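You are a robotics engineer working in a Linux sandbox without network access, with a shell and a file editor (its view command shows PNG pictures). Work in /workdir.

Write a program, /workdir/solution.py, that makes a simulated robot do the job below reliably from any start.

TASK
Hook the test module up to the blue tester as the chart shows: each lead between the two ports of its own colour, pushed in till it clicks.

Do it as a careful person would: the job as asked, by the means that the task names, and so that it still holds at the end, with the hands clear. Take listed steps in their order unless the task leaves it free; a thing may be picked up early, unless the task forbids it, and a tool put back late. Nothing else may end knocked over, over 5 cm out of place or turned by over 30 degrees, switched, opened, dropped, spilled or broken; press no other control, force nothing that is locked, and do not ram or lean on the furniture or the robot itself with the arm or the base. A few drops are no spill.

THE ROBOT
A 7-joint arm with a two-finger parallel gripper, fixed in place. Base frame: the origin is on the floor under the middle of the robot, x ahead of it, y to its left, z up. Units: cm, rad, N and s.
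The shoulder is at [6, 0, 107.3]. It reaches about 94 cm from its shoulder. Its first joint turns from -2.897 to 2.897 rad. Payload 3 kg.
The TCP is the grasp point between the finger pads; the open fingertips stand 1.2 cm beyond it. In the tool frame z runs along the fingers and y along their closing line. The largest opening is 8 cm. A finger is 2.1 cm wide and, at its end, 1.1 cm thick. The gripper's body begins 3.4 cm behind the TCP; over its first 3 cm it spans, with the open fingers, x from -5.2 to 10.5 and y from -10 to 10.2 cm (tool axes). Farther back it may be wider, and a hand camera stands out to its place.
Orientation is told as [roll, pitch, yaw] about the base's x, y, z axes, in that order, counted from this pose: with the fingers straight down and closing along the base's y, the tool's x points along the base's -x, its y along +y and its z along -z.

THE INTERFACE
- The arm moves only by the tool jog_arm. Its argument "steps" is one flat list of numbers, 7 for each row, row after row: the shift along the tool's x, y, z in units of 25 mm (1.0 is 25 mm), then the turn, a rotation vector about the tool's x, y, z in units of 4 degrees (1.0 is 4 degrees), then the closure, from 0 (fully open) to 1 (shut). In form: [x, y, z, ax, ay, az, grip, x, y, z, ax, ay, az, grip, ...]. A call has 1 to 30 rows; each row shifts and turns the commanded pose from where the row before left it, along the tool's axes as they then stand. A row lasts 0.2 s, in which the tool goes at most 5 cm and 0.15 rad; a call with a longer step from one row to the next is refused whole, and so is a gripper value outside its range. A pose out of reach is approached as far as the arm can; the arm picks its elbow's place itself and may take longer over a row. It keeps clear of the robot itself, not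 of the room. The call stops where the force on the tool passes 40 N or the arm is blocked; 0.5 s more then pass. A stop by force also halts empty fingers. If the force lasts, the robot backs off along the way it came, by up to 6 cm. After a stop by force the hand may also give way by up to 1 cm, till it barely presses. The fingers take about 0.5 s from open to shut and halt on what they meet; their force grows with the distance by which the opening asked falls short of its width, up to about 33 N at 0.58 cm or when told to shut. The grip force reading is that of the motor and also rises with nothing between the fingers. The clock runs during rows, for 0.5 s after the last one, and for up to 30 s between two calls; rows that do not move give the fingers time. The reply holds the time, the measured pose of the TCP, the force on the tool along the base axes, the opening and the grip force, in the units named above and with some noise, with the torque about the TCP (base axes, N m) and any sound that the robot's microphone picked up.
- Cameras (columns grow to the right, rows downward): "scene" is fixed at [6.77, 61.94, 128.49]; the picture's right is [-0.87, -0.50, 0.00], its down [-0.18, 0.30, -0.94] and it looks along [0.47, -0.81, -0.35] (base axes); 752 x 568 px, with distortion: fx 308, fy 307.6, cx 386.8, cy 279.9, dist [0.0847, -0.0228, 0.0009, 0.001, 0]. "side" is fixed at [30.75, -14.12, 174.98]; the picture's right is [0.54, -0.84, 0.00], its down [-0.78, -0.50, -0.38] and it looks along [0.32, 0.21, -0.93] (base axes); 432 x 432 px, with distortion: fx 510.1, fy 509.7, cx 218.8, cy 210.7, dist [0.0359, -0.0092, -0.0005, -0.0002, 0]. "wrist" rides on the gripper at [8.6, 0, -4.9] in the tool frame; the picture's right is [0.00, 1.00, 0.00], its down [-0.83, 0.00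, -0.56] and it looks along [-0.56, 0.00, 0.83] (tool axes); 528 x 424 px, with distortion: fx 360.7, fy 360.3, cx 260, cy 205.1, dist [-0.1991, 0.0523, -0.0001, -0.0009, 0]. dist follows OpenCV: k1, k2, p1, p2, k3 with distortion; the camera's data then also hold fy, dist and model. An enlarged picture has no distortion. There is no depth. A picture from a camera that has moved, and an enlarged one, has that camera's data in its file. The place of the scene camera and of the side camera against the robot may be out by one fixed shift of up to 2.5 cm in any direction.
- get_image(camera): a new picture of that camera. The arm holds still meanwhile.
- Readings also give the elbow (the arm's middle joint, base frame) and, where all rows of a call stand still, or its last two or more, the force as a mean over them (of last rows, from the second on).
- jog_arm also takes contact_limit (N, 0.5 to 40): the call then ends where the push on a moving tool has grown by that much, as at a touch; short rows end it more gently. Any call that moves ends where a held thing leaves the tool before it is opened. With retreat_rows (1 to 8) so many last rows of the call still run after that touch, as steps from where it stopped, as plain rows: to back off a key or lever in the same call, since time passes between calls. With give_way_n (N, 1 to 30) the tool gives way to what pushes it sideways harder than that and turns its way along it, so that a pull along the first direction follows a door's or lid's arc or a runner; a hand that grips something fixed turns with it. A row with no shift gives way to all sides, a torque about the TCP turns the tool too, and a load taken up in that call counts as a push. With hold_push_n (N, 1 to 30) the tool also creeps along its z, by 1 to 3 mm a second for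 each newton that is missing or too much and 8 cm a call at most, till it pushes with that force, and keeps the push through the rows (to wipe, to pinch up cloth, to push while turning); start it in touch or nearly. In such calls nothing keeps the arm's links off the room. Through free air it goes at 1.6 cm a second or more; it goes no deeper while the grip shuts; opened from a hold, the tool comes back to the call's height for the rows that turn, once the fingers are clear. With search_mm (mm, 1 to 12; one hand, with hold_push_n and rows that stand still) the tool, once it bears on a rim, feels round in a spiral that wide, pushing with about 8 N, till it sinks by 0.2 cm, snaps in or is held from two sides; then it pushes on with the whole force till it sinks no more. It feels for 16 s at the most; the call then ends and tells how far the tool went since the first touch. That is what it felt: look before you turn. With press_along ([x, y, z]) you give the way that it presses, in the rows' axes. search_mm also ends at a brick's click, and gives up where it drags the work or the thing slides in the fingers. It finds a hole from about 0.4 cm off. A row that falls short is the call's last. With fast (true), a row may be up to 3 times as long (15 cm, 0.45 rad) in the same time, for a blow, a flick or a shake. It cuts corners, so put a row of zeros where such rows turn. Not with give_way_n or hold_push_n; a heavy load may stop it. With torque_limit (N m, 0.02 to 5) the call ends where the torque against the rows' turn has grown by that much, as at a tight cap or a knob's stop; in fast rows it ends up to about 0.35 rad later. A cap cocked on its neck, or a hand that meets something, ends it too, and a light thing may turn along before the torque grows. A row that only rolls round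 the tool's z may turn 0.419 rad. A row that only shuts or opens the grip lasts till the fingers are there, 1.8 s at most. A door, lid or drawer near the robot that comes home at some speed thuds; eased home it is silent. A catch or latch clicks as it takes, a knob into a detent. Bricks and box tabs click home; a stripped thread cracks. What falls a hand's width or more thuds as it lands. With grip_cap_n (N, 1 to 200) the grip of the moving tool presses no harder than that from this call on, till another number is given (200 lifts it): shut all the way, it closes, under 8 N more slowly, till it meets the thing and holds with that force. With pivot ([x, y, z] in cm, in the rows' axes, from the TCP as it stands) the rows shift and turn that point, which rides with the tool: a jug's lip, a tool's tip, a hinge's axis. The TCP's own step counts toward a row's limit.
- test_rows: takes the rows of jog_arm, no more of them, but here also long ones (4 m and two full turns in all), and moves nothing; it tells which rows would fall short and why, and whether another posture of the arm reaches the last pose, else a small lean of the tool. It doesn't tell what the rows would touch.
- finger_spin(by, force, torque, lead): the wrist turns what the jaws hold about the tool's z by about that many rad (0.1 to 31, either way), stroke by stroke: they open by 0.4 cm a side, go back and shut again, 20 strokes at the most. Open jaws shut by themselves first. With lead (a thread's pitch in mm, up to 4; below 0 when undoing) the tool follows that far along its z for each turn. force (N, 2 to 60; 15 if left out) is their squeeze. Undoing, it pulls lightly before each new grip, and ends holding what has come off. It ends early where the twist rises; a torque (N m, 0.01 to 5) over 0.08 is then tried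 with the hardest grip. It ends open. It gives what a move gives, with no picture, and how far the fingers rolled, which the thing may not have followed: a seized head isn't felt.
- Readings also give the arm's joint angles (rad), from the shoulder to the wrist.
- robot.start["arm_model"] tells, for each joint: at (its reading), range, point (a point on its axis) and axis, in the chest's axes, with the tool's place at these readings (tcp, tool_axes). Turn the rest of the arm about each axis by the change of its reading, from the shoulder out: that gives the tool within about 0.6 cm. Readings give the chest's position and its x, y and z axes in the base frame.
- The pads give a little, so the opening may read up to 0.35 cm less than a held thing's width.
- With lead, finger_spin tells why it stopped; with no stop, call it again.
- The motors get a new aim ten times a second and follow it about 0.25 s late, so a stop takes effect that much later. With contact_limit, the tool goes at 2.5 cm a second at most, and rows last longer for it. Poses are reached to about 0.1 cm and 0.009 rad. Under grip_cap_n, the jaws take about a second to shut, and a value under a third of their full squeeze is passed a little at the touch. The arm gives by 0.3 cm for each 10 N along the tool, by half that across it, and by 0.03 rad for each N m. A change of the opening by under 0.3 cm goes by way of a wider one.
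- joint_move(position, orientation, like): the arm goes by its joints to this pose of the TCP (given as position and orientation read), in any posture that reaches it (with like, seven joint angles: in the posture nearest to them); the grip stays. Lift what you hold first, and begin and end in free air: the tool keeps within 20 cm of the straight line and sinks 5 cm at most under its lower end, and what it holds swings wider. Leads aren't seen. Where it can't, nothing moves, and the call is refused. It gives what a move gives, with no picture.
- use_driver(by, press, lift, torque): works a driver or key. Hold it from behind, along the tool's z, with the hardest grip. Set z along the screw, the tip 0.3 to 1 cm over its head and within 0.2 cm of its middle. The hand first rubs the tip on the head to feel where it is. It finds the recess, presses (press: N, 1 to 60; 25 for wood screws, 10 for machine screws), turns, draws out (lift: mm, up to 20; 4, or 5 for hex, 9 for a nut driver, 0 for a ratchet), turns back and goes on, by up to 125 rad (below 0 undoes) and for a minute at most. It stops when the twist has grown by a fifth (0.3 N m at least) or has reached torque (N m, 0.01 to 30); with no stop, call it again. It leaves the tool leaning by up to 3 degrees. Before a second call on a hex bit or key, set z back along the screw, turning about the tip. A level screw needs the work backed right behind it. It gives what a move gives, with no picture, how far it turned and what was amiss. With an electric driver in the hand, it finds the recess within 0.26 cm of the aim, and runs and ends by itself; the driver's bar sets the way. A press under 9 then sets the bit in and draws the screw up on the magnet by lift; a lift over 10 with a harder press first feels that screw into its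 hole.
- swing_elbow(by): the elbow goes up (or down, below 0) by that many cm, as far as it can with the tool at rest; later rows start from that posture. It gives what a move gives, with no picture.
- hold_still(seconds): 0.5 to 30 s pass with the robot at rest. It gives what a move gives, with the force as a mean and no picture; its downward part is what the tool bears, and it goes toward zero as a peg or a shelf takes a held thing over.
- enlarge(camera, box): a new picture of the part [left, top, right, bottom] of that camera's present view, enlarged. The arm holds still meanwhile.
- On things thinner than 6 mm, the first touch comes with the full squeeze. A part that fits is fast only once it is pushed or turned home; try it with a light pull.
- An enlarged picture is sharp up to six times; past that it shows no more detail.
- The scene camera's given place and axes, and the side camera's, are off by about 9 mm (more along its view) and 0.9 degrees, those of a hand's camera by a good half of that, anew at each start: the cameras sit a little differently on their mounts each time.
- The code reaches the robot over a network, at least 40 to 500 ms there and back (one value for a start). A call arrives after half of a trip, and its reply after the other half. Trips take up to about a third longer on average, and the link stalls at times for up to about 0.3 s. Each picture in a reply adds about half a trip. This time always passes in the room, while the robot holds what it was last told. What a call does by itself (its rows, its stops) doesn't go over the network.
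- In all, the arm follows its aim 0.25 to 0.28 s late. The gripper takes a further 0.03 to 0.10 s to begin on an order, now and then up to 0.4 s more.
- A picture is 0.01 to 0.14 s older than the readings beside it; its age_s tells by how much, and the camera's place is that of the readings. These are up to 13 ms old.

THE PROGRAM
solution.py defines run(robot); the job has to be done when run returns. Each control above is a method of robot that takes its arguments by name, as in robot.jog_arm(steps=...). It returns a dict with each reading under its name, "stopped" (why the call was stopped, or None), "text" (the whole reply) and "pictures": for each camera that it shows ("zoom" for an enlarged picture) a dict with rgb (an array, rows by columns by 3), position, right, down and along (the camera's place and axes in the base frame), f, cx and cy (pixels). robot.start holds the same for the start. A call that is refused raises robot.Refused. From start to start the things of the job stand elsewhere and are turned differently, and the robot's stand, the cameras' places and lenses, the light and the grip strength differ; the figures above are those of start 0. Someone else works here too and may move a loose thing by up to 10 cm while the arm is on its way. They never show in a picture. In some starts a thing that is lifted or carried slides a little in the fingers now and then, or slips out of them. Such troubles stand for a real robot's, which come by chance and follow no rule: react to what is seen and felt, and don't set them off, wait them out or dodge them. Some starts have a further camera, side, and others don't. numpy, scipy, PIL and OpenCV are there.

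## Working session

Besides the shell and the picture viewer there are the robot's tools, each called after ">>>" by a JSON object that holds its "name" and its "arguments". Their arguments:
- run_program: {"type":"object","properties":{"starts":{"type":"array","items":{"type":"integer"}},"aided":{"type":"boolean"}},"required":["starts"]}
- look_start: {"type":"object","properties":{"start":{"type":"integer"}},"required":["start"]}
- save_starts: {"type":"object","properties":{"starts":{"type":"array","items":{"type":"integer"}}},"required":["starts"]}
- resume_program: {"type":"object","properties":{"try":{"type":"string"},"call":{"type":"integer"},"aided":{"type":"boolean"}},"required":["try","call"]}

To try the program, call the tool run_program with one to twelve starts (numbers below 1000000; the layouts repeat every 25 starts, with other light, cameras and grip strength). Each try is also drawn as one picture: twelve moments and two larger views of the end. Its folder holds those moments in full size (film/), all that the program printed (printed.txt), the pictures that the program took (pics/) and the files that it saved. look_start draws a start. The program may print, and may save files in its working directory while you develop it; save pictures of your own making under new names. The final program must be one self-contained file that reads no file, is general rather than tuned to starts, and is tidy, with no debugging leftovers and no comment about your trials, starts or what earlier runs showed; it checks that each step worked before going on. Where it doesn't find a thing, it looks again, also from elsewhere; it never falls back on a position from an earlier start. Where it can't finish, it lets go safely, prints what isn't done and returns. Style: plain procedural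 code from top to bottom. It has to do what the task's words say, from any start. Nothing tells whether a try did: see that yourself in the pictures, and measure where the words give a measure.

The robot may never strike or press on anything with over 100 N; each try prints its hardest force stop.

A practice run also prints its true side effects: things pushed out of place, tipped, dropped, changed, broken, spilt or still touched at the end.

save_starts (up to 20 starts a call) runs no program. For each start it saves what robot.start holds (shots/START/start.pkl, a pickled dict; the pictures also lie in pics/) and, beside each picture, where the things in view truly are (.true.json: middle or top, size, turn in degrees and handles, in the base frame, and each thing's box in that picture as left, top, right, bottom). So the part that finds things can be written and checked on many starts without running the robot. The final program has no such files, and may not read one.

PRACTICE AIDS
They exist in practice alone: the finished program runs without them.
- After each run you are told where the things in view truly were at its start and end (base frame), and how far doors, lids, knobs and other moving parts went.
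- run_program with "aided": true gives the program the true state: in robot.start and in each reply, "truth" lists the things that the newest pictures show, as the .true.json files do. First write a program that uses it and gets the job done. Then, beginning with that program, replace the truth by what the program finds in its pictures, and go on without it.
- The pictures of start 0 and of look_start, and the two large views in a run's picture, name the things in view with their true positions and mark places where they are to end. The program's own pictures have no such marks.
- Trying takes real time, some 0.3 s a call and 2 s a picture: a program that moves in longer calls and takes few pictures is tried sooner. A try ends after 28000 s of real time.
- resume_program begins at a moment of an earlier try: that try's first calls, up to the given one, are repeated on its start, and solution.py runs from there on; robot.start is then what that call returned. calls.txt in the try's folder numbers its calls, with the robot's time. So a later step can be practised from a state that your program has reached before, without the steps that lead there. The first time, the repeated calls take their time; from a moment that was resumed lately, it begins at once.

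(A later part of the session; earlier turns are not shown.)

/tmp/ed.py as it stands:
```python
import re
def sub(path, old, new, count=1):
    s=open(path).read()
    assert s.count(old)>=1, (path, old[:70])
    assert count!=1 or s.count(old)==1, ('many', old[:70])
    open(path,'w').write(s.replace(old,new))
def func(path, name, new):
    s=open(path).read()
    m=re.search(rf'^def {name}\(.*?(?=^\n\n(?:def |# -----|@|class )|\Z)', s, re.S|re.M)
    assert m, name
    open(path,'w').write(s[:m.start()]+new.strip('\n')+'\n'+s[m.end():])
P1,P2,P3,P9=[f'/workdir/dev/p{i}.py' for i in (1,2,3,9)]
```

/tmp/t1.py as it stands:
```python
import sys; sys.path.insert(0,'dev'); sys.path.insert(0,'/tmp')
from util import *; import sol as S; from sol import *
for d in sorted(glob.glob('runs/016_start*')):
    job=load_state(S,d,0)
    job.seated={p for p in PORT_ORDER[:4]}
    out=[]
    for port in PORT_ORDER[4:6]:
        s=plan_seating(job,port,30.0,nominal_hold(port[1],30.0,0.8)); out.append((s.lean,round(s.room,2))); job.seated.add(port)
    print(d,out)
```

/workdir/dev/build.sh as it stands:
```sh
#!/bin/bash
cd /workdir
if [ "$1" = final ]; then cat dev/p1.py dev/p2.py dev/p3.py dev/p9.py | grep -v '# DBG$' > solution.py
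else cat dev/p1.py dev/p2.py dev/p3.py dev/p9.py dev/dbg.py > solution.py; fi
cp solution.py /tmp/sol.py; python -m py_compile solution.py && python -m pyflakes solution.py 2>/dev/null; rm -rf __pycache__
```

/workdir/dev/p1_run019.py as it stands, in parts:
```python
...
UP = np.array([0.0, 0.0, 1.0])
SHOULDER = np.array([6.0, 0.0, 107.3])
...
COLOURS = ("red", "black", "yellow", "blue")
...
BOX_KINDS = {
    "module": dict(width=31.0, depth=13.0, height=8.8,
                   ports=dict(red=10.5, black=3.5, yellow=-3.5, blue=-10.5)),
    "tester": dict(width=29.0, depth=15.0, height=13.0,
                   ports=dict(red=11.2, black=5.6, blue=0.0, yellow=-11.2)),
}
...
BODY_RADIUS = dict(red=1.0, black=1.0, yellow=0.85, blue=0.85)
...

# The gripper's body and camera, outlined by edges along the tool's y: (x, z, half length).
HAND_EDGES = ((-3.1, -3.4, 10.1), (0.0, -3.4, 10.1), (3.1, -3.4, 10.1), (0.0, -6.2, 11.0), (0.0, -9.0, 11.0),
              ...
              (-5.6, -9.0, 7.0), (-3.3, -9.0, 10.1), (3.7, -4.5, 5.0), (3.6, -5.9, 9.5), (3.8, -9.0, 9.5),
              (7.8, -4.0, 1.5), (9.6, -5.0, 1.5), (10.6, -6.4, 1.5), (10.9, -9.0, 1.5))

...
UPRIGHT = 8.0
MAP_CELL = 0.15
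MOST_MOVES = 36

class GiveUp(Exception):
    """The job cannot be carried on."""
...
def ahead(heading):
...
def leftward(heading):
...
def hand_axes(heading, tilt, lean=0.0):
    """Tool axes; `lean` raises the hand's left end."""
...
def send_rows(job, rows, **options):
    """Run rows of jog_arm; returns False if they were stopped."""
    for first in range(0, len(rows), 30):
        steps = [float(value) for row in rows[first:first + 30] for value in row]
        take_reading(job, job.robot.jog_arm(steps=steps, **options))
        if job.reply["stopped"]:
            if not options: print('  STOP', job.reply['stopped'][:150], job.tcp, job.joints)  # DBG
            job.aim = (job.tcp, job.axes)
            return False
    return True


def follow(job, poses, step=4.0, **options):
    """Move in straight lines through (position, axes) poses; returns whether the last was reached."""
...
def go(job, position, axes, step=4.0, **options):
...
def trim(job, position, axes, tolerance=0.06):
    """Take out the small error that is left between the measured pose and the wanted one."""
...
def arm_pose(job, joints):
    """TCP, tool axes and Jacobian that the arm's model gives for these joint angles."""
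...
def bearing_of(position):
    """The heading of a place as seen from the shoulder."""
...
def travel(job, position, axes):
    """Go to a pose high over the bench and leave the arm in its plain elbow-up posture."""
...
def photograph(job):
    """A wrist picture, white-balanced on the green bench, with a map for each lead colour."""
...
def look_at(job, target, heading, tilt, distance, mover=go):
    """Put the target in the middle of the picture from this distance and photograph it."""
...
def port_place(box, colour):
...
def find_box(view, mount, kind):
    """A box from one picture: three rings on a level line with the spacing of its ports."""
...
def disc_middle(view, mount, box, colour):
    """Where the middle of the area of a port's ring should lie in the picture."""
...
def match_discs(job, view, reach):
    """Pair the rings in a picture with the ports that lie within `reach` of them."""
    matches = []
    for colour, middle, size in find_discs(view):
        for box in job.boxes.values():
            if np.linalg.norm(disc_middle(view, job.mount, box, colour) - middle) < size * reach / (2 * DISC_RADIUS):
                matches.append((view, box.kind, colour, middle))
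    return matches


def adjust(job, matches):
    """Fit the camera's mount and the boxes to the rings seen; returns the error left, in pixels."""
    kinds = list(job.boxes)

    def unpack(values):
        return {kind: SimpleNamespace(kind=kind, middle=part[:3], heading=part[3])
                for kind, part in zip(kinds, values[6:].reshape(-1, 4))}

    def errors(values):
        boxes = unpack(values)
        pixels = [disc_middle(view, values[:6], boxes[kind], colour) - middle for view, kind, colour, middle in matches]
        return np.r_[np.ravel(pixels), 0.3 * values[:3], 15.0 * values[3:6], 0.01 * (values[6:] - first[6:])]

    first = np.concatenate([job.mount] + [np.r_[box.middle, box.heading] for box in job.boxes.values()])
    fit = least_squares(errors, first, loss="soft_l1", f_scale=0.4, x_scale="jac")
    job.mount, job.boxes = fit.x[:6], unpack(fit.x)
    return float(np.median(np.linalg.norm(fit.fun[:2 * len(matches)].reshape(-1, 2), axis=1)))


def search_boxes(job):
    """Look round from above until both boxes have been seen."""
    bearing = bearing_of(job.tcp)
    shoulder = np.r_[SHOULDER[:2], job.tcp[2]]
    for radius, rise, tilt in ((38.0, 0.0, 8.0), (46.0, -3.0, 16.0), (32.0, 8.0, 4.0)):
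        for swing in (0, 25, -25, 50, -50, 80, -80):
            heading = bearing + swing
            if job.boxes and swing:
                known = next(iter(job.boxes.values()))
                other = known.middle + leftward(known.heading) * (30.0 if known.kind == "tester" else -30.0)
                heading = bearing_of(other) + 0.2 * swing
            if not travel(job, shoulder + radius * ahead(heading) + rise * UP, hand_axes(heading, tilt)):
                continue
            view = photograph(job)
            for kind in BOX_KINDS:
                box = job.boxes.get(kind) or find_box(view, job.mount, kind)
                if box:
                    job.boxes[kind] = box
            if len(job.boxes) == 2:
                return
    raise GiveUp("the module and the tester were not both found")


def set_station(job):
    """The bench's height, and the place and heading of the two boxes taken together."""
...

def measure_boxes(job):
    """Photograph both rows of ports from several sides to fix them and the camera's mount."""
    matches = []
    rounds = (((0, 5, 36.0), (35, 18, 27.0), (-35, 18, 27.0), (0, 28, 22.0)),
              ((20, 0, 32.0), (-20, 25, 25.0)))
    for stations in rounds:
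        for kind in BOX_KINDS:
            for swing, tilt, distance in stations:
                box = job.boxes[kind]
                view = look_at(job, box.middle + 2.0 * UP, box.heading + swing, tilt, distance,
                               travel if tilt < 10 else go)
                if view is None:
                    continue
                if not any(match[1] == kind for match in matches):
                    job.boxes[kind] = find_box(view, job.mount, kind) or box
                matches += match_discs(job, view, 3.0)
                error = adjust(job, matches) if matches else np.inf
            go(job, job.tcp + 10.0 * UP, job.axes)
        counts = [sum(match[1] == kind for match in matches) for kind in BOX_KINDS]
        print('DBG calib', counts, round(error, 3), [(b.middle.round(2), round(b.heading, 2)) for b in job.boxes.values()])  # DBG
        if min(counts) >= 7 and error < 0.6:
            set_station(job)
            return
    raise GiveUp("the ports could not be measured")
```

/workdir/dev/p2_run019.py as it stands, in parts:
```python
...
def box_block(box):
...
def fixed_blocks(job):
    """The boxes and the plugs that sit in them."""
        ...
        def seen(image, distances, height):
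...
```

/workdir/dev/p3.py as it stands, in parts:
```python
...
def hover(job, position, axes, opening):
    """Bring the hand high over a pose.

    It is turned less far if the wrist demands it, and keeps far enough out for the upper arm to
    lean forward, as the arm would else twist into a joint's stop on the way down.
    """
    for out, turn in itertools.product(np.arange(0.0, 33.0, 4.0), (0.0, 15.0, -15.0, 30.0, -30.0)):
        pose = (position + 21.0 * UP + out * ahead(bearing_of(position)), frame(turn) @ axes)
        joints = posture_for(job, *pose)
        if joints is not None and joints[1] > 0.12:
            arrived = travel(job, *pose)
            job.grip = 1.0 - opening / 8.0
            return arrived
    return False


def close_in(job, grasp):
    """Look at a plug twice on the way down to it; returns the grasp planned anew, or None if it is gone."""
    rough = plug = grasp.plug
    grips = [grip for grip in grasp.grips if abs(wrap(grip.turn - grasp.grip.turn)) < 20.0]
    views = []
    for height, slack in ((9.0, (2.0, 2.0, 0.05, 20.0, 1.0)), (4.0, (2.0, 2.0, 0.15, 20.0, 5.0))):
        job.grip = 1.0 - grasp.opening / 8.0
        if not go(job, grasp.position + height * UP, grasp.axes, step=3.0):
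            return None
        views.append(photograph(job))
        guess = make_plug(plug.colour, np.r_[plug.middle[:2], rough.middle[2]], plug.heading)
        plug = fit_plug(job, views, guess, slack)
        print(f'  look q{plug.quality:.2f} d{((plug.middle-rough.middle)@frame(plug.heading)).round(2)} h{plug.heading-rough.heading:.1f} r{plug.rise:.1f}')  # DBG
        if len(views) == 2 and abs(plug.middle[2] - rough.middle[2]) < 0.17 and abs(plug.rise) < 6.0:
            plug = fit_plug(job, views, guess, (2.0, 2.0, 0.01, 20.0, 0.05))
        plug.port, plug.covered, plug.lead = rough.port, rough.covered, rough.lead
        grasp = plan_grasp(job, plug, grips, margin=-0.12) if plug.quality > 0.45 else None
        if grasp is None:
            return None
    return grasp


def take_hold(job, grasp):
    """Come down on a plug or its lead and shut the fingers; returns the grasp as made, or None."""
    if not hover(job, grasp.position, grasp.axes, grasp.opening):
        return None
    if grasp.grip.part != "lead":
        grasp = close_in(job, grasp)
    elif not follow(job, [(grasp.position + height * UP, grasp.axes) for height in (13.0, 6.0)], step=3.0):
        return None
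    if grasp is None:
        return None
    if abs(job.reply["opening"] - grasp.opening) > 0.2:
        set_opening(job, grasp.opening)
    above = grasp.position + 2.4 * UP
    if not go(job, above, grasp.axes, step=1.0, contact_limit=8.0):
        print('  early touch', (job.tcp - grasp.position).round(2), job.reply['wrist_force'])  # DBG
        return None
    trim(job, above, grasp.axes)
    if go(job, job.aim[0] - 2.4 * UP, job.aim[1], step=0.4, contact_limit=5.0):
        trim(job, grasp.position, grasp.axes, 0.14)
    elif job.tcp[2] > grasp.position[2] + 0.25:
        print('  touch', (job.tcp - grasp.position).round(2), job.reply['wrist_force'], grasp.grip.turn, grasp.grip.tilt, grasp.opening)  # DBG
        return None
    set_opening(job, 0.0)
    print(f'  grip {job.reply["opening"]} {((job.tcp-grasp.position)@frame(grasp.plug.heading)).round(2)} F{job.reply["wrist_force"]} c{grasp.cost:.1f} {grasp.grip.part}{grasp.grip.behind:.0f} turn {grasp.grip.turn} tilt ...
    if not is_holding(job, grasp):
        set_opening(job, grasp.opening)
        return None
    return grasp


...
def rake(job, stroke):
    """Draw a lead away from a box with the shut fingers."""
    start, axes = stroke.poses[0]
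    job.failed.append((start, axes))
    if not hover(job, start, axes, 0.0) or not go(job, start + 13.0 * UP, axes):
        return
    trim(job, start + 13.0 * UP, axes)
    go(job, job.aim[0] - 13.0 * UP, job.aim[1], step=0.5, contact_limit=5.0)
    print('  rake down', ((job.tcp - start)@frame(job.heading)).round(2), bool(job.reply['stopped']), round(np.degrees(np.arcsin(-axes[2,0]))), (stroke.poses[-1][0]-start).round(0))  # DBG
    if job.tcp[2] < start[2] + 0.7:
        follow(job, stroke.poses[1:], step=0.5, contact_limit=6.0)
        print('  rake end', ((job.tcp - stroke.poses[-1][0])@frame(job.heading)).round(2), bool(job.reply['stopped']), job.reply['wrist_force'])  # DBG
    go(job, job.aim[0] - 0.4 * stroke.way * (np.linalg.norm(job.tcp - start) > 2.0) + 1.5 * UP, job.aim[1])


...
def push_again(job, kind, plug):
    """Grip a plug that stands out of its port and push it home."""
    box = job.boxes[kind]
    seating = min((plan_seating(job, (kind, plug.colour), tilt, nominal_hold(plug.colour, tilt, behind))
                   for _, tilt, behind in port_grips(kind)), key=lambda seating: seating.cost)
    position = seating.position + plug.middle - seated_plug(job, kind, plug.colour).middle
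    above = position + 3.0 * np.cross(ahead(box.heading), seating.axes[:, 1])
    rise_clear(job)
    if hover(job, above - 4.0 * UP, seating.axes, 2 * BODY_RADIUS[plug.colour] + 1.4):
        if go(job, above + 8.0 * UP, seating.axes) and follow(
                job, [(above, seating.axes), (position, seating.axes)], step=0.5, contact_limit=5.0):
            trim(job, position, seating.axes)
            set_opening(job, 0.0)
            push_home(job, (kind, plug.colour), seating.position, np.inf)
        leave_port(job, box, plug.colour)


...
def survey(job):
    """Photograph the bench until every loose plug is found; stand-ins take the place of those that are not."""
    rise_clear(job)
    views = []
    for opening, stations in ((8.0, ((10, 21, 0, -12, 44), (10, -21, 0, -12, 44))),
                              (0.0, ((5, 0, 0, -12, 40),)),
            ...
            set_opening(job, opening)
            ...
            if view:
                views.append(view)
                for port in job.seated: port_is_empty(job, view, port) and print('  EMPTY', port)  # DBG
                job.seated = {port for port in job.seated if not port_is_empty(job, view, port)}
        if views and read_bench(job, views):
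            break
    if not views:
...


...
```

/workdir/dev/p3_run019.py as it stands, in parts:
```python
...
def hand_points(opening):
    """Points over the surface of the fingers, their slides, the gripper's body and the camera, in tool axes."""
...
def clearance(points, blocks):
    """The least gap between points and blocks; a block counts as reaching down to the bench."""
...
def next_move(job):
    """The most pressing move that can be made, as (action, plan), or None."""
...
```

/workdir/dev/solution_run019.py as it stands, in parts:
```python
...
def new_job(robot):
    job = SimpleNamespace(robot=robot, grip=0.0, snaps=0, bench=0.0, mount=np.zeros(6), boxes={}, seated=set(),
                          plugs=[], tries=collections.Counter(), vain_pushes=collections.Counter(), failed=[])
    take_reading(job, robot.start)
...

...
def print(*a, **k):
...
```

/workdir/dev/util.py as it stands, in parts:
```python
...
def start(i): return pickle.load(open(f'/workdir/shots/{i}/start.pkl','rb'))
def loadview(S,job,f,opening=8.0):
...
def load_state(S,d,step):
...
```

```bash
cd /workdir; cat > /tmp/t2.py <<'E'
import sys; sys.path.insert(0,'dev'); sys.path.insert(0,'/tmp')
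from util import *; import sol as S; from sol import *
np.set_printoptions(precision=2,suppress=True)
job=load_state(S,'runs/019_start308',9)
a,g=next_move(job)
print(g.position,g.grip,g.opening)
tcp=np.array([70.18,22.01,81.49]); q=np.array([0.483,0.702,-0.12,1.798,-0.705,0.55,1.836])
p,ax,J=arm_pose(job,q); print(p, ax, g.axes)
m,A,lo,hi=box_block(job.boxes['tester'])
for c in [(0,lo[1],hi[2]),(0,lo[1]+3,hi[2]),(0,lo[1]+6,hi[2]),(0,lo[1]+9,hi[2]),(0,lo[1]+12,hi[2]),(3,lo[1],hi[2]),(0,lo[1],hi[2]-3)]:
    P=m+A@np.array(c); print(c,P,(P-tcp)@g.axes,(P-g.position)@g.axes)
for h in np.arange(0,12,1.): print(h,clearance(g.position+h*UP+hand_points(g.opening)@g.axes.T,fixed_blocks(job)))
print(job.robot.start['arm_model'])
E
python /tmp/t2.py; awk '$2>535 && $2<566' runs/019_start308/calls.txt; ls runs/019_start308/film
```

```text
   pl t-blue 0.0+0.3
[69.68 22.15 75.92] namespace(part='body', cost=0.0, turn=0, tilt=30.0, behind=0.8, square=True) 3.5
[70.15 21.98 81.43] [[-0.58  0.74  0.34]
 [ 0.68  0.67 -0.3 ]
 [-0.45  0.05 -0.89]] [[-0.6   0.72  0.35]
 [ 0.63  0.69 -0.36]
 [-0.5   0.   -0.87]]
(0, np.float64(-14.5), np.float64(8.2)) [67.52 31.55 86.91] [ 4.86  4.68 -9.06] [  1.69   4.94 -13.66]
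(0, np.float64(-11.5), np.float64(8.2)) [65.32 33.59 86.91] [  7.45   4.49 -10.56] [  4.28   4.76 -15.15]
(0, np.float64(-8.5), np.float64(8.2)) [63.11 35.63 86.91] [ 10.05   4.31 -12.05] [  6.87   4.57 -16.65]
(0, np.float64(-5.5), np.float64(8.2)) [60.91 37.67 86.91] [ 12.64   4.13 -13.55] [  9.47   4.39 -18.15]
(0, np.float64(-2.5), np.float64(8.2)) [58.71 39.7  86.91] [ 15.23   3.94 -15.05] [ 12.06   4.21 -19.64]
(3, np.float64(-14.5), np.float64(8.2)) [69.55 33.76 86.91] [ 5.02  7.67 -9.15] [  1.84   7.93 -13.75]
(0, np.float64(-14.5), np.float64(5.199999999999999)) [67.52 31.55 83.91] [ 6.36  4.68 -6.46] [  3.19   4.94 -11.06]
0.0 0.5318756270676092
1.0 0.5318756270676092
2.0 0.5318756270676092
3.0 0.5318756270676092
4.0 0.5318756270676092
5.0 0.5318756270676092
6.0 1.053911791723268
7.0 1.9825343754363325
8.0 2.2512736889068723
9.0 2.591922946281954
10.0 3.0260470122335175
11.0 3.1944346212542363
{'at': [0.34592, -0.48031, 0.0089, 2.38447, 0.00436, 1.23761, 0.35256], 'range': [[-2.86234, 2.86234], [-1.72788, 1.72788], [-2.86234, 2.86234], [0.10472, 3.03687], [-2.86234, 2.86234], [-0.57596, 3.12414], [-3.64774, 2.07694]], 'point': [[6.0, 0.0, 0.0], [6.0, 0.0, 0.0], [-7.74, -4.95, 28.02], [-0.88, -2.4, 31.84], [35.7, 11.09, 27.07], [35.7, 11.09, 27.07], [43.96, 14.13, 16.37]], 'axis': [[0.0, 0.0, 1.0], [-0.3391, 0.9407, 0.0], [-0.4347, -0.1567, 0.8869], [-0.3466, 0.938, -0.0041], [0.8868, 0.3263, -0.3272], [-0.3453, 0.9385, 0.0], [-0.0001, -0.0001, -1.0]], 'slides': [False, False, False, False, False, False, False], 'tcp': [43.96, 14.13, 6.37], 'tool_axes': [[-1.0, 0.0001, 0.0001], [0.0001, 1.0, -0.0001], [-0.0001, -0.0001, -1.0]]}
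306 535.1 s joint_move
307 536.5 s hold_still
308 536.7 s get_image
309 539.8 s joint_move
310 541.1 s hold_still
311 541.3 s get_image
312 547.0 s joint_move
313 549.4 s jog_arm
314 550.7 s hold_still
315 551.0 s get_image
316 552.6 s jog_arm
317 554.1 s jog_arm
318 555.3 s jog_arm
319 558.8 s joint_move
320 560.1 s hold_still
321 560.4 s get_image
322 562.8 s joint_move
323 564.2 s hold_still
324 564.4 s get_image
00_0s.png
01_23s.png
02_53s.png
03_90s.png
04_123s.png
05_160s.png
06_215s.png
07_277s.png
08_358s.png
09_450s.png
10_600s.png
11_733s.png
```

```bash
cd /workdir; ls runs/019_start305/pics | grep png | tr '\n' ' ' | cut -c1-1200; python - <<'E'
import cv2,numpy as np,glob
fs=sorted(glob.glob('/workdir/runs/019_start305/pics/56*_wrist.png'))+sorted(glob.glob('/workdir/runs/019_start305/pics/57*_wrist.png'))
print(fs)
ims=[cv2.imread(f) for f in fs[:3]]
f=cv2.imread('/workdir/runs/019_start308/film/09_450s.png'); print(f.shape)
f=cv2.resize(f,(int(f.shape[1]*424/f.shape[0]),424))
cv2.imwrite('/tmp/m.png',np.hstack(ims+[f]))
E
```

```text
000_scene.png 000_side.png 000_wrist.png 003_wrist.png 007_wrist.png 011_wrist.png 014_wrist.png 018_wrist.png 022_wrist.png 027_wrist.png 031_wrist.png 035_wrist.png 038_wrist.png 044_wrist.png 048_wrist.png 053_wrist.png 057_wrist.png 061_wrist.png 066_wrist.png 070_wrist.png 089_wrist.png 093_wrist.png 108_wrist.png 111_wrist.png 116_wrist.png 119_wrist.png 135_wrist.png 139_wrist.png 144_wrist.png 147_wrist.png 163_wrist.png 166_wrist.png 179_wrist.png 182_wrist.png 195_wrist.png 198_wrist.png 203_wrist.png 206_wrist.png 223_wrist.png 226_wrist.png 240_wrist.png 243_wrist.png 260_wrist.png 263_wrist.png 268_wrist.png 271_wrist.png 284_wrist.png 296_wrist.png 300_wrist.png 304_wrist.png 307_wrist.png 321_wrist.png 333_wrist.png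 336_wrist.png 341_wrist.png 344_wrist.png 353_wrist.png 368_wrist.png 371_wrist.png 376_wrist.png 379_wrist.png 392_wrist.png 396_wrist.png 400_wrist.png 403_wrist.png 419_wrist.png 422_wrist.png 426_wrist.png 429_wrist.png 442_wrist.png 455_wrist.png 458_wrist.png 462_wrist.png 465_wrist.png 481_wrist.png 484_wrist.png 488_wrist.png 491_wrist.png 504_wrist.png 507_wrist.png 511_wrist.png 514_wrist.png 525_wrist.png 538_wrist.png 541_wrist.png 545_wrist.p
['/workdir/runs/019_start305/pics/563_wrist.png', '/workdir/runs/019_start305/pics/577_wrist.png']
(400, 640, 3)
```

View /tmp/m.png

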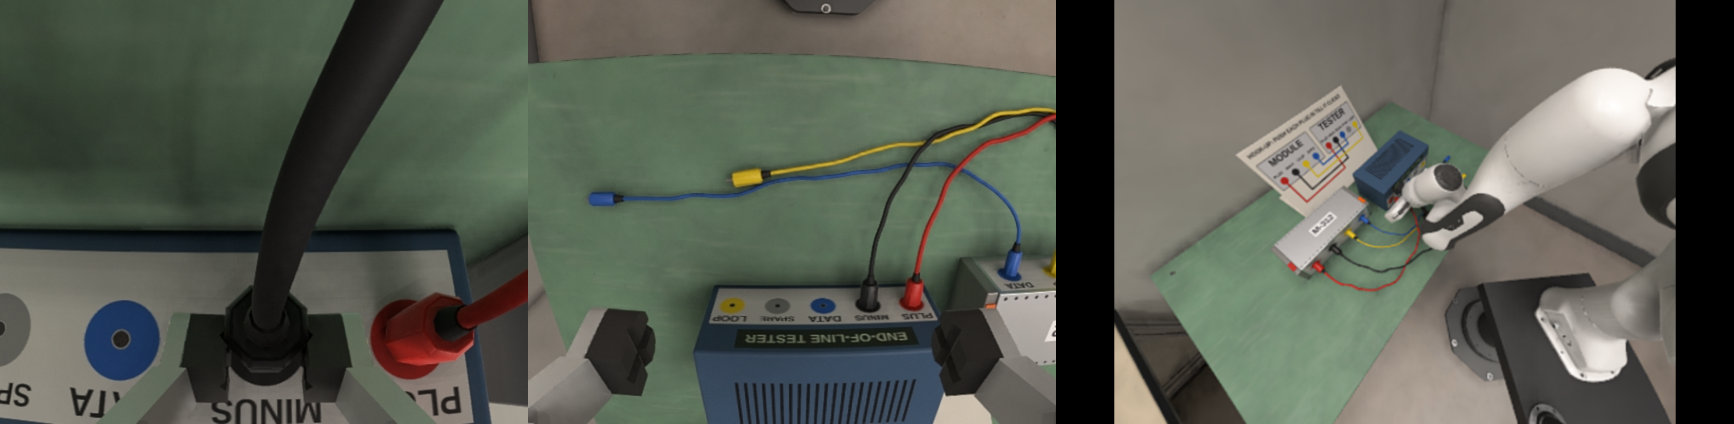

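```bash
cd /workdir; ls runs/019_start305/pics | grep png | tail -18 | tr '\n' ' '; python - <<'E'
import cv2,numpy as np,glob
fs=sorted(glob.glob('/workdir/runs/019_start305/pics/*_wrist.png'))[-15:-9]
print(fs)
ims=[cv2.imread(f) for f in fs]
cv2.imwrite('/tmp/m.png',np.vstack([np.hstack(ims[:3]),np.hstack(ims[3:])]))
E
```

```text
584_wrist.png 588_wrist.png 597_wrist.png 609_wrist.png 613_wrist.png 617_wrist.png 620_wrist.png 625_wrist.png 628_wrist.png 632_wrist.png 635_wrist.png 649_wrist.png 652_wrist.png 656_wrist.png 659_wrist.png 670_wrist.png 682_wrist.png 685_wrist.png ['/workdir/runs/019_start305/pics/609_wrist.png', '/workdir/runs/019_start305/pics/613_wrist.png', '/workdir/runs/019_start305/pics/617_wrist.png', '/workdir/runs/019_start305/pics/620_wrist.png', '/workdir/runs/019_start305/pics/625_wrist.png', '/workdir/runs/019_start305/pics/628_wrist.png']
```

View /tmp/m.png

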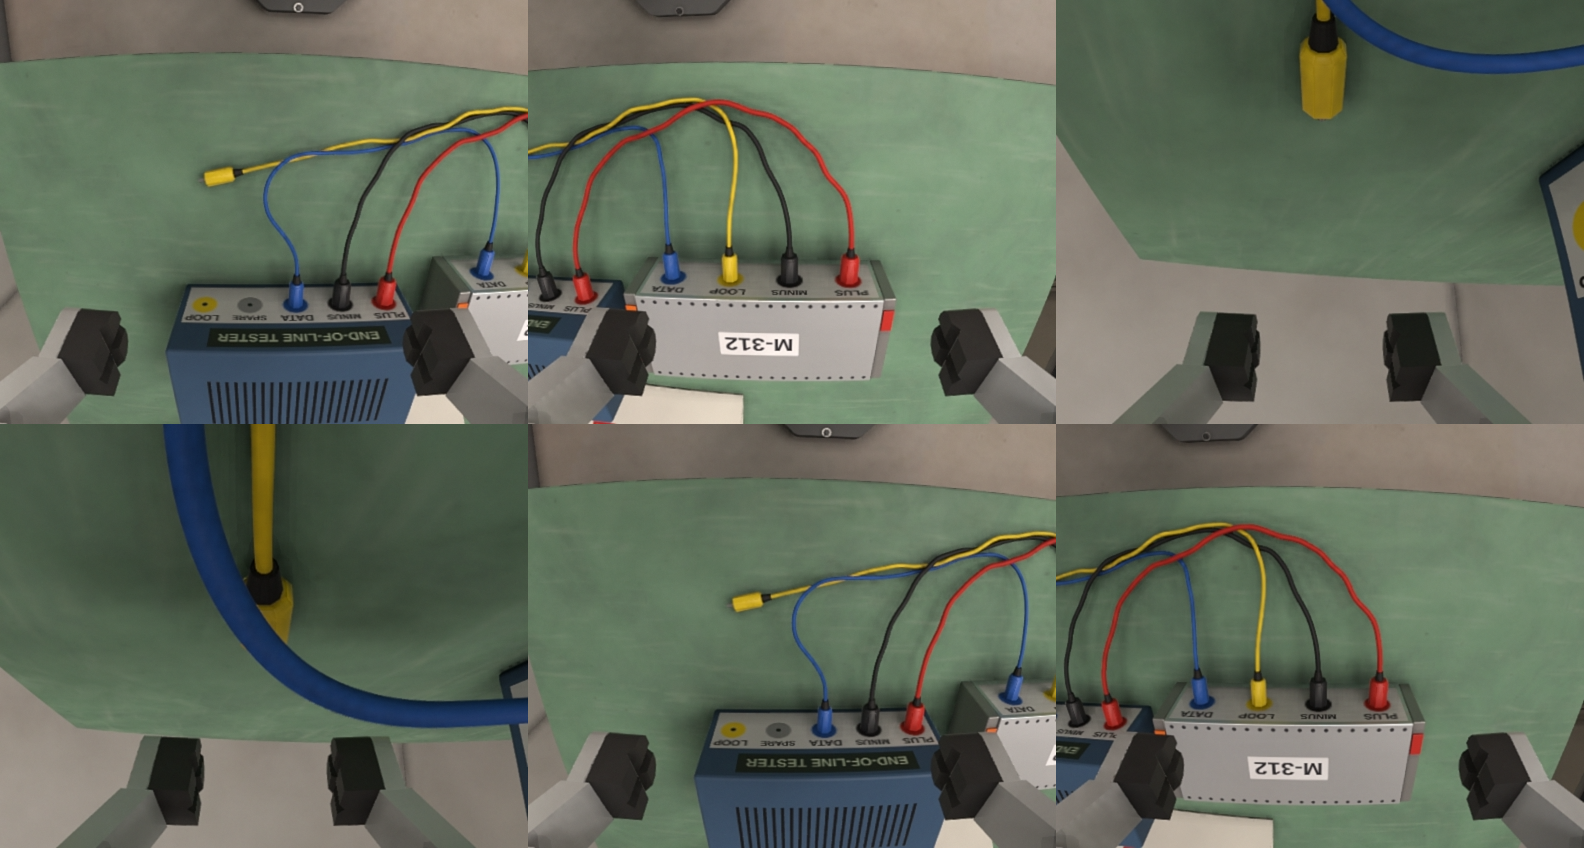

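```bash
cd /workdir; python dev/strip.py 202:13-22 212:10-17; cut -c1-170 runs/016_start212/log.txt | grep -v '^  look' | tail -42
```

```text
   opt ra t-yellow 4.5+5.2   opt sh t-yellow 6.0+3.3
16 shift tester yellow t 1015.4 0 / 1
  grip 0.31 [-0.02 -0.07  0.04] F[-1.8, -1.5, 3.2] c3.3 lead12 turn 0 tilt 17.0 op 2.7 cov False
  carry h0.0 False False stopped in row 15: the force on the tool changed by as much  0.3 F[2.2, 0.5, -1.6]
  carry h0.0 False True None 0.3 F[0.0, -0.3, -0.1]
   opt ra t-yellow 4.5+4.6   opt sh t-yellow 8.0+3.2
17 rake tester yellow t 1092.3 0 / 1
  rake down [-0.01 -0.03 -0.04] False 5 [-2. -2.  0.]
  rake end [ 0.13 -0.01  0.12] False [3.5, 1.2, 1.3]
   opt ra t-yellow 6.5+5.2   opt sh t-yellow 8.0+3.5
18 shift tester yellow t 1148.5 0 / 1
  touch [0.07 0.02 0.46] [0.3, -0.1, 0.7] 0 4.0 1.8
   opt ra t-yellow 6.5+5.1   opt sh t-yellow 10.0+3.2
19 rake tester yellow t 1207.4 0 / 1
  rake down [ 0.15 -0.2  -0.05] False 5 [ 1. -3.  0.]
  rake end [ 0.41  0.68 -0.06] True [0.4, 0.5, -0.2]
   opt ra t-yellow 8.5+4.3   opt sh t-yellow 10.0+3.0
20 rake tester yellow t 1265.9 0 / 1
  rake down [-0.05 -0.01 -0.07] False 14 [-3.  1. -0.]
  rake end [ 0.06 -0.04  0.06] False [3.1, 1.3, 0.7]
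   opt sh t-yellow 10.0+3.3   opt ra t-yellow 10.5+6.9
21 shift tester yellow t 1323.1 0 / 1
  grip 0.32 [ 0.07 -0.01  0.11] F[0.3, 0.1, -0.2] c3.3 lead12 turn 0 tilt 4.0 op 1.8 cov False
  carry h0.0 False False stopped in row 8: the force on the tool changed by as much a 0.32 F[3.0, 0.7, -2.0]
  carry h0.0 False True None 0.32 F[2.0, 1.5, -1.0]
   opt ra t-yellow 10.5+4.8   opt sh t-yellow 12.0+3.3
22 shift tester yellow t 1397.0 0 / 1
  touch [0.14 0.03 0.45] [-0.1, 0.7, 2.5] 0 4.0 1.8
   opt ra t-yellow 10.5+5.0   opt sh t-yellow 14.0+3.4
23 rake tester yellow t 1456.5 0 / 1
  rake down [0.13 0.14 0.29] True 5 [-3.  1.  0.]
  rake end [ 1.14 -1.52  0.28] True [0.0, -0.3, 2.1]
   opt ra t-yellow 12.5+6.0   opt sh t-yellow 14.0+4.7
24 rake tester yellow t 1511.0 0 / 1
  rake down [ 0.1  -0.04  0.68] True 5 [-1. -3.  0.]
  rake end [2.56 1.63 0.7 ] True [1.7, 1.8, 2.3]
   opt sh t-yellow 14.0+4.0   opt ra t-yellow 14.5+6.0
25 shift tester yellow t 1571.5 0 / 1
  grip 0.32 [-0.03  0.03  0.08] F[1.5, 0.6, -0.3] c4.0 lead12 turn 180 tilt 4.0 op 1.8 cov False
  carry h0.0 False False stopped in row 8: the force on the tool changed by as much a 0.32 F[2.6, 1.3, -0.9]
  carry h0.0 False True None 0.32 F[3.2, 2.1, -0.8]
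Not done (too many attempts). Not plugged in: yellow in the tester.
```

View /tmp/m.png

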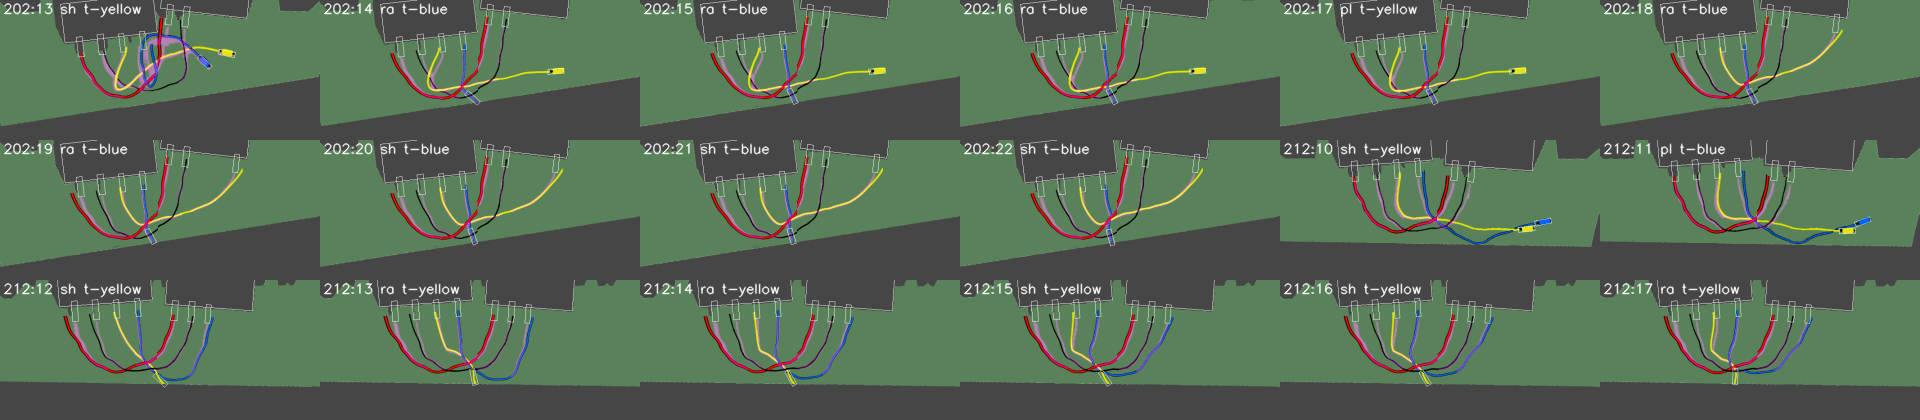

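```bash
cd /workdir; cat > /tmp/e1.py <<'E'
import sys; sys.path.insert(0,'/tmp')
from ed import *
sub(P1,'''# The gripper's body and camera, outlined by edges along the tool's y: (x, z, half length).''',
'''# The gripper's body, the camera and the wrist, outlined by edges along the tool's y: (x, z, half length).''')
sub(P1,'''(10.6, -6.4, 1.5), (10.9, -9.0, 1.5))''','''(10.6, -6.4, 1.5), (10.9, -9.0, 1.5),
              (5.2, -10.5, 10.0), (5.2, -13.0, 10.0), (5.2, -15.5, 10.0), (-5.2, -12.0, 10.0), (0.0, -13.0, 11.0))''')
sub(P1,'MOST_MOVES = 36','MOST_MOVES = 44')
func(P1,'search_boxes','''
def spot_box(job, view, kind):
    """Take a box's place from this picture if it is new or has been moved; returns whether it was."""
    found, known = find_box(view, job.mount, kind), job.boxes.get(kind)
    if found and known: print('   spot', kind[0], round(max(np.linalg.norm(port_place(found, colour) - port_place(known, colour)) for colour in COLOURS), 2), end='')  # DBG
    if found is None or known and all(np.linalg.norm(port_place(found, colour) - port_place(known, colour)) < 1.5
                                      for colour in COLOURS):
        return False
    job.boxes[kind] = found
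    job.matches = [match for match in job.matches if match[1] != kind]
    return True


def search_boxes(job):
    """Look round from above until both boxes have been seen."""
    bearing = bearing_of(job.tcp)
    shoulder = np.r_[SHOULDER[:2], job.tcp[2]]
    for radius, rise, tilt in ((38.0, 0.0, 8.0), (46.0, -3.0, 16.0), (32.0, 8.0, 4.0)):
        for swing in (0, 25, -25, 50, -50, 80, -80):
            heading = bearing + swing
            if job.boxes and swing:
                known = next(iter(job.boxes.values()))
                other = known.middle + leftward(known.heading) * (30.0 if known.kind == "tester" else -30.0)
                heading = bearing_of(other) + 0.2 * swing
            if not travel(job, shoulder + radius * ahead(heading) + rise * UP, hand_axes(heading, tilt)):
                continue
            view = photograph(job)
            for kind in BOX_KINDS:
                spot_box(job, view, kind)
            if len(job.boxes) == 2:
                return
    raise GiveUp("the module and the tester were not both found")
''')
E
python /tmp/e1.py; cat > /tmp/t3.py <<'E'
import sys; sys.path.insert(0,'dev'); sys.path.insert(0,'/tmp')
from util import *; import sol as S; from sol import *
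import collections
for d in sorted(glob.glob('runs/019_start*')):
    job=load_state(S,d,0); out=collections.defaultdict(list)
    for k,f in enumerate(sorted(glob.glob(d+'/pics/*_wrist.png'))[1:]):
        v=loadview(S,job,f)
        for kind in BOX_KINDS:
            b=find_box(v,job.mount,kind)
            if b: out[kind[0]+('c' if k<11 else 's')].append(round(float(max(np.linalg.norm(port_place(b,c)-port_place(job.boxes[kind],c)) for c in COLOURS)),1))
    print(d[-3:],{k:(len(v),sorted(v)[-3:]) for k,v in out.items()})
E
python /tmp/t3.py
```

```text
300 {'mc': (6, [0.1, 0.1, 0.1]), 'tc': (6, [0.1, 0.1, 0.1]), 'ms': (7, [0.1, 0.1, 0.1]), 'ts': (14, [0.1, 0.1, 0.1])}
302 {'tc': (6, [0.1, 0.1, 0.1]), 'mc': (5, [0.1, 0.1, 0.2]), 'ms': (7, [0.1, 0.1, 0.1]), 'ts': (9, [0.1, 0.1, 0.1])}
303 {'mc': (5, [0.1, 0.1, 0.1]), 'tc': (6, [0.1, 0.1, 0.1]), 'ms': (3, [0.0, 0.1, 0.1]), 'ts': (15, [0.1, 0.1, 0.1])}
305 {'mc': (6, [0.1, 0.1, 0.1]), 'tc': (6, [0.1, 0.1, 0.1]), 'ms': (10, [0.1, 0.1, 0.1]), 'ts': (18, [0.1, 0.1, 0.1])}
306 {'tc': (6, [0.1, 0.1, 0.1]), 'mc': (5, [0.1, 0.1, 0.1]), 'ms': (5, [0.1, 0.1, 0.1]), 'ts': (8, [0.1, 0.1, 0.1])}
307 {'tc': (6, [0.0, 0.0, 0.1]), 'mc': (5, [0.1, 0.1, 0.1]), 'ms': (3, [0.1, 0.1, 0.1]), 'ts': (7, [0.1, 0.1, 0.1])}
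308 {'tc': (6, [0.1, 0.1, 0.1]), 'mc': (5, [0.1, 0.1, 0.1]), 'ts': (8, [0.1, 0.1, 0.1]), 'ms': (4, [0.1, 0.1, 0.1])}
309 {'mc': (6, [0.0, 0.1, 0.1]), 'tc': (6, [0.1, 0.1, 0.1]), 'ms': (1, [0.0]), 'ts': (7, [0.1, 0.1, 0.1])}
312 {'tc': (6, [0.1, 0.1, 0.1]), 'mc': (5, [0.1, 0.1, 0.1]), 'ts': (10, [0.1, 0.1, 0.1]), 'ms': (3, [0.0, 0.1, 0.1])}
313 {'mc': (6, [0.1, 0.1, 0.1]), 'tc': (5, [0.1, 0.1, 0.1]), 'ts': (9, [0.1, 0.1, 0.1]), 'ms': (7, [0.1, 0.1, 0.1])}
314 {'mc': (7, [0.1, 0.1, 0.3]), 'tc': (6, [0.1, 0.1, 0.1]), 'ms': (3, [0.0, 0.0, 0.0]), 'ts': (10, [0.0, 0.1, 0.1])}
316 {'tc': (5, [0.0, 0.1, 0.1]), 'mc': (5, [0.0, 0.1, 0.1]), 'ts': (16, [0.1, 0.1, 0.1]), 'ms': (5, [0.0, 0.0, 0.0])}
```

```bash
cd /workdir; cat > /tmp/e2.py <<'E'
import sys; sys.path.insert(0,'/tmp')
from ed import *
func(P1,'spot_box','''
def spot_box(job, view, kind, tolerance=0.0):
    """Take a box's place from this picture unless it is known to within `tolerance`; returns whether it was taken."""
    found, known = find_box(view, job.mount, kind), job.boxes.get(kind)
    if found is None or known and all(np.linalg.norm(port_place(found, colour) - port_place(known, colour)) < tolerance
                                      for colour in COLOURS):
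        return False
    if tolerance: print('  MOVED', kind, found, known)  # DBG
    job.boxes[kind] = found
    job.matches = [match for match in job.matches if match.kind != kind]
    return True
''')
sub(P1,'''            for kind in BOX_KINDS:
                spot_box(job, view, kind)
''','''            for kind in BOX_KINDS.keys() - job.boxes.keys():
                spot_box(job, view, kind)
''')
sub(P1,'matches.append((view, box.kind, colour, middle))','matches.append(SimpleNamespace(view=view, kind=box.kind, colour=colour, middle=middle))')
sub(P1,'def adjust(job, matches):','def adjust(job):')
sub(P1,'''        pixels = [disc_middle(view, values[:6], boxes[kind], colour) - middle for view, kind, colour, middle in matches]
''','''        pixels = [disc_middle(match.view, values[:6], boxes[match.kind], match.colour) - match.middle
                  for match in job.matches]
''')
sub(P1,'fit.fun[:2 * len(matches)]','fit.fun[:2 * len(job.matches)]')
func(P1,'measure_boxes','''
def measure_boxes(job, kinds):
    """Photograph the rows of ports from several sides to fix these boxes and the camera's mount."""
    def rings_seen(kind):
        return sum(match.kind == kind for match in job.matches)

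    near = ((0, 5, 36.0), (35, 18, 27.0), (-35, 18, 27.0), (0, 28, 22.0))
    for stations in (near, ((0, 0, 42.0), (20, 0, 32.0), (-20, 25, 25.0)), near):
        for kind in kinds:
            for swing, tilt, distance in stations:
                box = job.boxes[kind]
                view = look_at(job, box.middle + 2.0 * UP, box.heading + swing, tilt, distance,
                               travel if tilt < 10 else go)
                if view:
                    spot_box(job, view, kind, 2.5 if rings_seen(kind) else 0.0)
                    job.matches += match_discs(job, view, 3.0)
                    if job.matches:
                        adjust(job)
            go(job, job.tcp + 10.0 * UP, job.axes)
        print('DBG calib', [rings_seen(k) for k in BOX_KINDS], round(adjust(job), 3), [(b.middle.round(2), round(b.heading, 2)) for b in job.boxes.values()])  # DBG
        if min(map(rings_seen, kinds)) >= 7 and adjust(job) < 0.6:
            return
    raise GiveUp("the ports could not be measured")
''')
sub(P3,'''                views.append(view)
                for port''','''                views.append(view)
                for kind in BOX_KINDS:
                    if spot_box(job, view, kind, 0.6):
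                        measure_boxes(job, [kind])
                for port''')
sub(P9,'''        measure_boxes(job)
''','''        measure_boxes(job, list(BOX_KINDS))
        set_station(job)
''')
sub(P9,'''mount=np.zeros(6), boxes={}, seated=set(),
                          plugs=[], tries=collections.Counter(), vain_pushes=collections.Counter(), failed=[])''','''mount=np.zeros(6), boxes={}, matches=[],
                          seated=set(), plugs=[], tries=collections.Counter(), vain_pushes=collections.Counter(),
                          failed=[])''')
# descents
sub(P3,'''            arrived = travel(job, *pose)
            job.grip = 1.0 - opening / 8.0
            return arrived
    return False''','''            arrived = travel(job, *pose)
            job.grip = 1.0 - opening / 8.0
            return arrived and go(job, position + 15.0 * UP, axes)
    return False''')
sub(P3,'''    """Bring the hand high over a pose.

    It is turned less far if the wrist demands it, and keeps far enough out for the upper arm to
    lean forward, as the arm would else twist into a joint's stop on the way down.''','''    """Bring the hand high over a pose.

    The arm first goes far enough out for the upper arm to lean forward, as it would else twist
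    into a joint's stop on the way down; there the hand is turned less far if the wrist demands it.''')
sub(P3,'''go(job, grasp.position + height * UP, grasp.axes, step=3.0):
            return None
        views''','''go(job, grasp.position + height * UP, grasp.axes, step=1.0, contact_limit=10.0):
            print('  touch on the way down', (job.tcp - grasp.position).round(2), job.reply['wrist_force'])  # DBG
            return None
        views''')
sub(P3,'''    if not hover(job, grasp.position, grasp.axes, grasp.opening):
        return None
    if grasp.grip.part != "lead":
        grasp = close_in(job, grasp)
    elif not follow(job, [(grasp.position + height * UP, grasp.axes) for height in (13.0, 6.0)], step=3.0):
        return None
''','''    if not hover(job, grasp.position, grasp.axes, grasp.opening):
        return None
    if grasp.grip.part != "lead":
        grasp = close_in(job, grasp)
''')
sub(P3,'''    if not hover(job, start, axes, 0.0) or not go(job, start + 13.0 * UP, axes):
        return
    trim(job, start + 13.0 * UP, axes)
    go(job, job.aim[0] - 13.0 * UP,''','''    if not hover(job, start, axes, 0.0):
        return
    trim(job, start + HOVER_HEIGHT * UP, axes)
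    go(job, job.aim[0] - HOVER_HEIGHT * UP,''')
sub(P3,'position + 15.0 * UP, axes)','position + HOVER_HEIGHT * UP, axes)')
sub(P3,'''    if hover(job, above - 4.0 * UP, seating.axes, 2 * BODY_RADIUS[plug.colour] + 1.4):
        if go(job, above + 8.0 * UP, seating.axes) and follow(
                job, [(above, seating.axes), (position, seating.axes)], step=0.5, contact_limit=5.0):''','''    if hover(job, above - 4.0 * UP, seating.axes, 2 * BODY_RADIUS[plug.colour] + 1.4):
        if follow(job, [(above, seating.axes), (position, seating.axes)], step=0.5, contact_limit=5.0):''')
sub(P1,'''MAP_CELL = 0.15''','''HOVER_HEIGHT = 14.0
MAP_CELL = 0.15''')
sub(P1,'''            if not options: print('  STOP',''','''            if not options or 'its limit' in job.reply['stopped']: print('  STOP', options,''')
E
python /tmp/e2.py; dev/build.sh; python /tmp/t1.py | head -4; python /tmp/g.py 019-308:9 019-305:0 019-306:3; grep -n "def take_hold" -A32 dev/p3.py
```

```text
runs/016_start201 [(12, 0.85), (0, 0.9)]
runs/016_start202 [(27, 0.76), (15, 0.9)]
runs/016_start204 [(0, 0.9), (0, 0.9)]
runs/016_start206 [(12, 0.9), (0, 0.9)]
   sh t-blue 0.0+0.5   ra t-blue 0.5+0.7
019_start308 9 shift ('tester', 'blue') 2.4s body 0 0 4.0 3.5
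   sh m-blue 0.0+inf   ra m-blue 0.5+9.0   sh t-yellow 1.5+4.7   sh m-yellow 1.5+1.1   ra t-yellow 2.0+0.5
019_start305 0 rake ('tester', 'yellow') 9.4s 
   sh m-blue 0.0+3.9   sh m-yellow 1.5+2.8   ra m-blue 2.5+2.8
019_start306 3 shift ('module', 'blue') 4.6s lead 8 -60 17.0 7.2
483:def take_hold(job, grasp):
484-    """Come down on a plug or its lead and shut the fingers; returns the grasp as made, or None."""
485-    if not hover(job, grasp.position, grasp.axes, grasp.opening):
486-        return None
487-    if grasp.grip.part != "lead":
488-        grasp = close_in(job, grasp)
489-    if grasp is None:
490-        return None
491-    if abs(job.reply["opening"] - grasp.opening) > 0.2:
492-        set_opening(job, grasp.opening)
493-    above = grasp.position + 2.4 * UP
494-    if not go(job, above, grasp.axes, step=1.0, contact_limit=8.0):
495-        print('  early touch', (job.tcp - grasp.position).round(2), job.reply['wrist_force'])  # DBG
496-        return None
497-    trim(job, above, grasp.axes)
498-    if go(job, job.aim[0] - 2.4 * UP, job.aim[1], step=0.4, contact_limit=5.0):
499-        trim(job, grasp.position, grasp.axes, 0.14)
500-    elif job.tcp[2] > grasp.position[2] + 0.25:
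501-        print('  touch', (job.tcp - grasp.position).round(2), job.reply['wrist_force'], grasp.grip.turn, grasp.grip.tilt, grasp.opening)  # DBG
502-        return None
503-    set_opening(job, 0.0)
504-    print(f'  grip {job.reply["opening"]} {((job.tcp-grasp.position)@frame(grasp.plug.heading)).round(2)} F{job.reply["wrist_force"]} c{grasp.cost:.1f} {grasp.grip.part}{grasp.grip.behind:.0f} turn {grasp.grip.turn} tilt {grasp.grip.tilt} op {grasp.opening} cov {grasp.plug.covered}')  # DBG
505-    if not is_holding(job, grasp):
506-        set_opening(job, grasp.opening)
507-        return None
508-    return grasp
509-
510-
511-def pick_up(job, plan):
512-    """Take hold as planned and note how the plug sits in the hand; a pose that fails is remembered."""
513-    grasp = take_hold(job, plan)
514-    if grasp is None:
515-        job.failed.append((plan.position, plan.axes))
```

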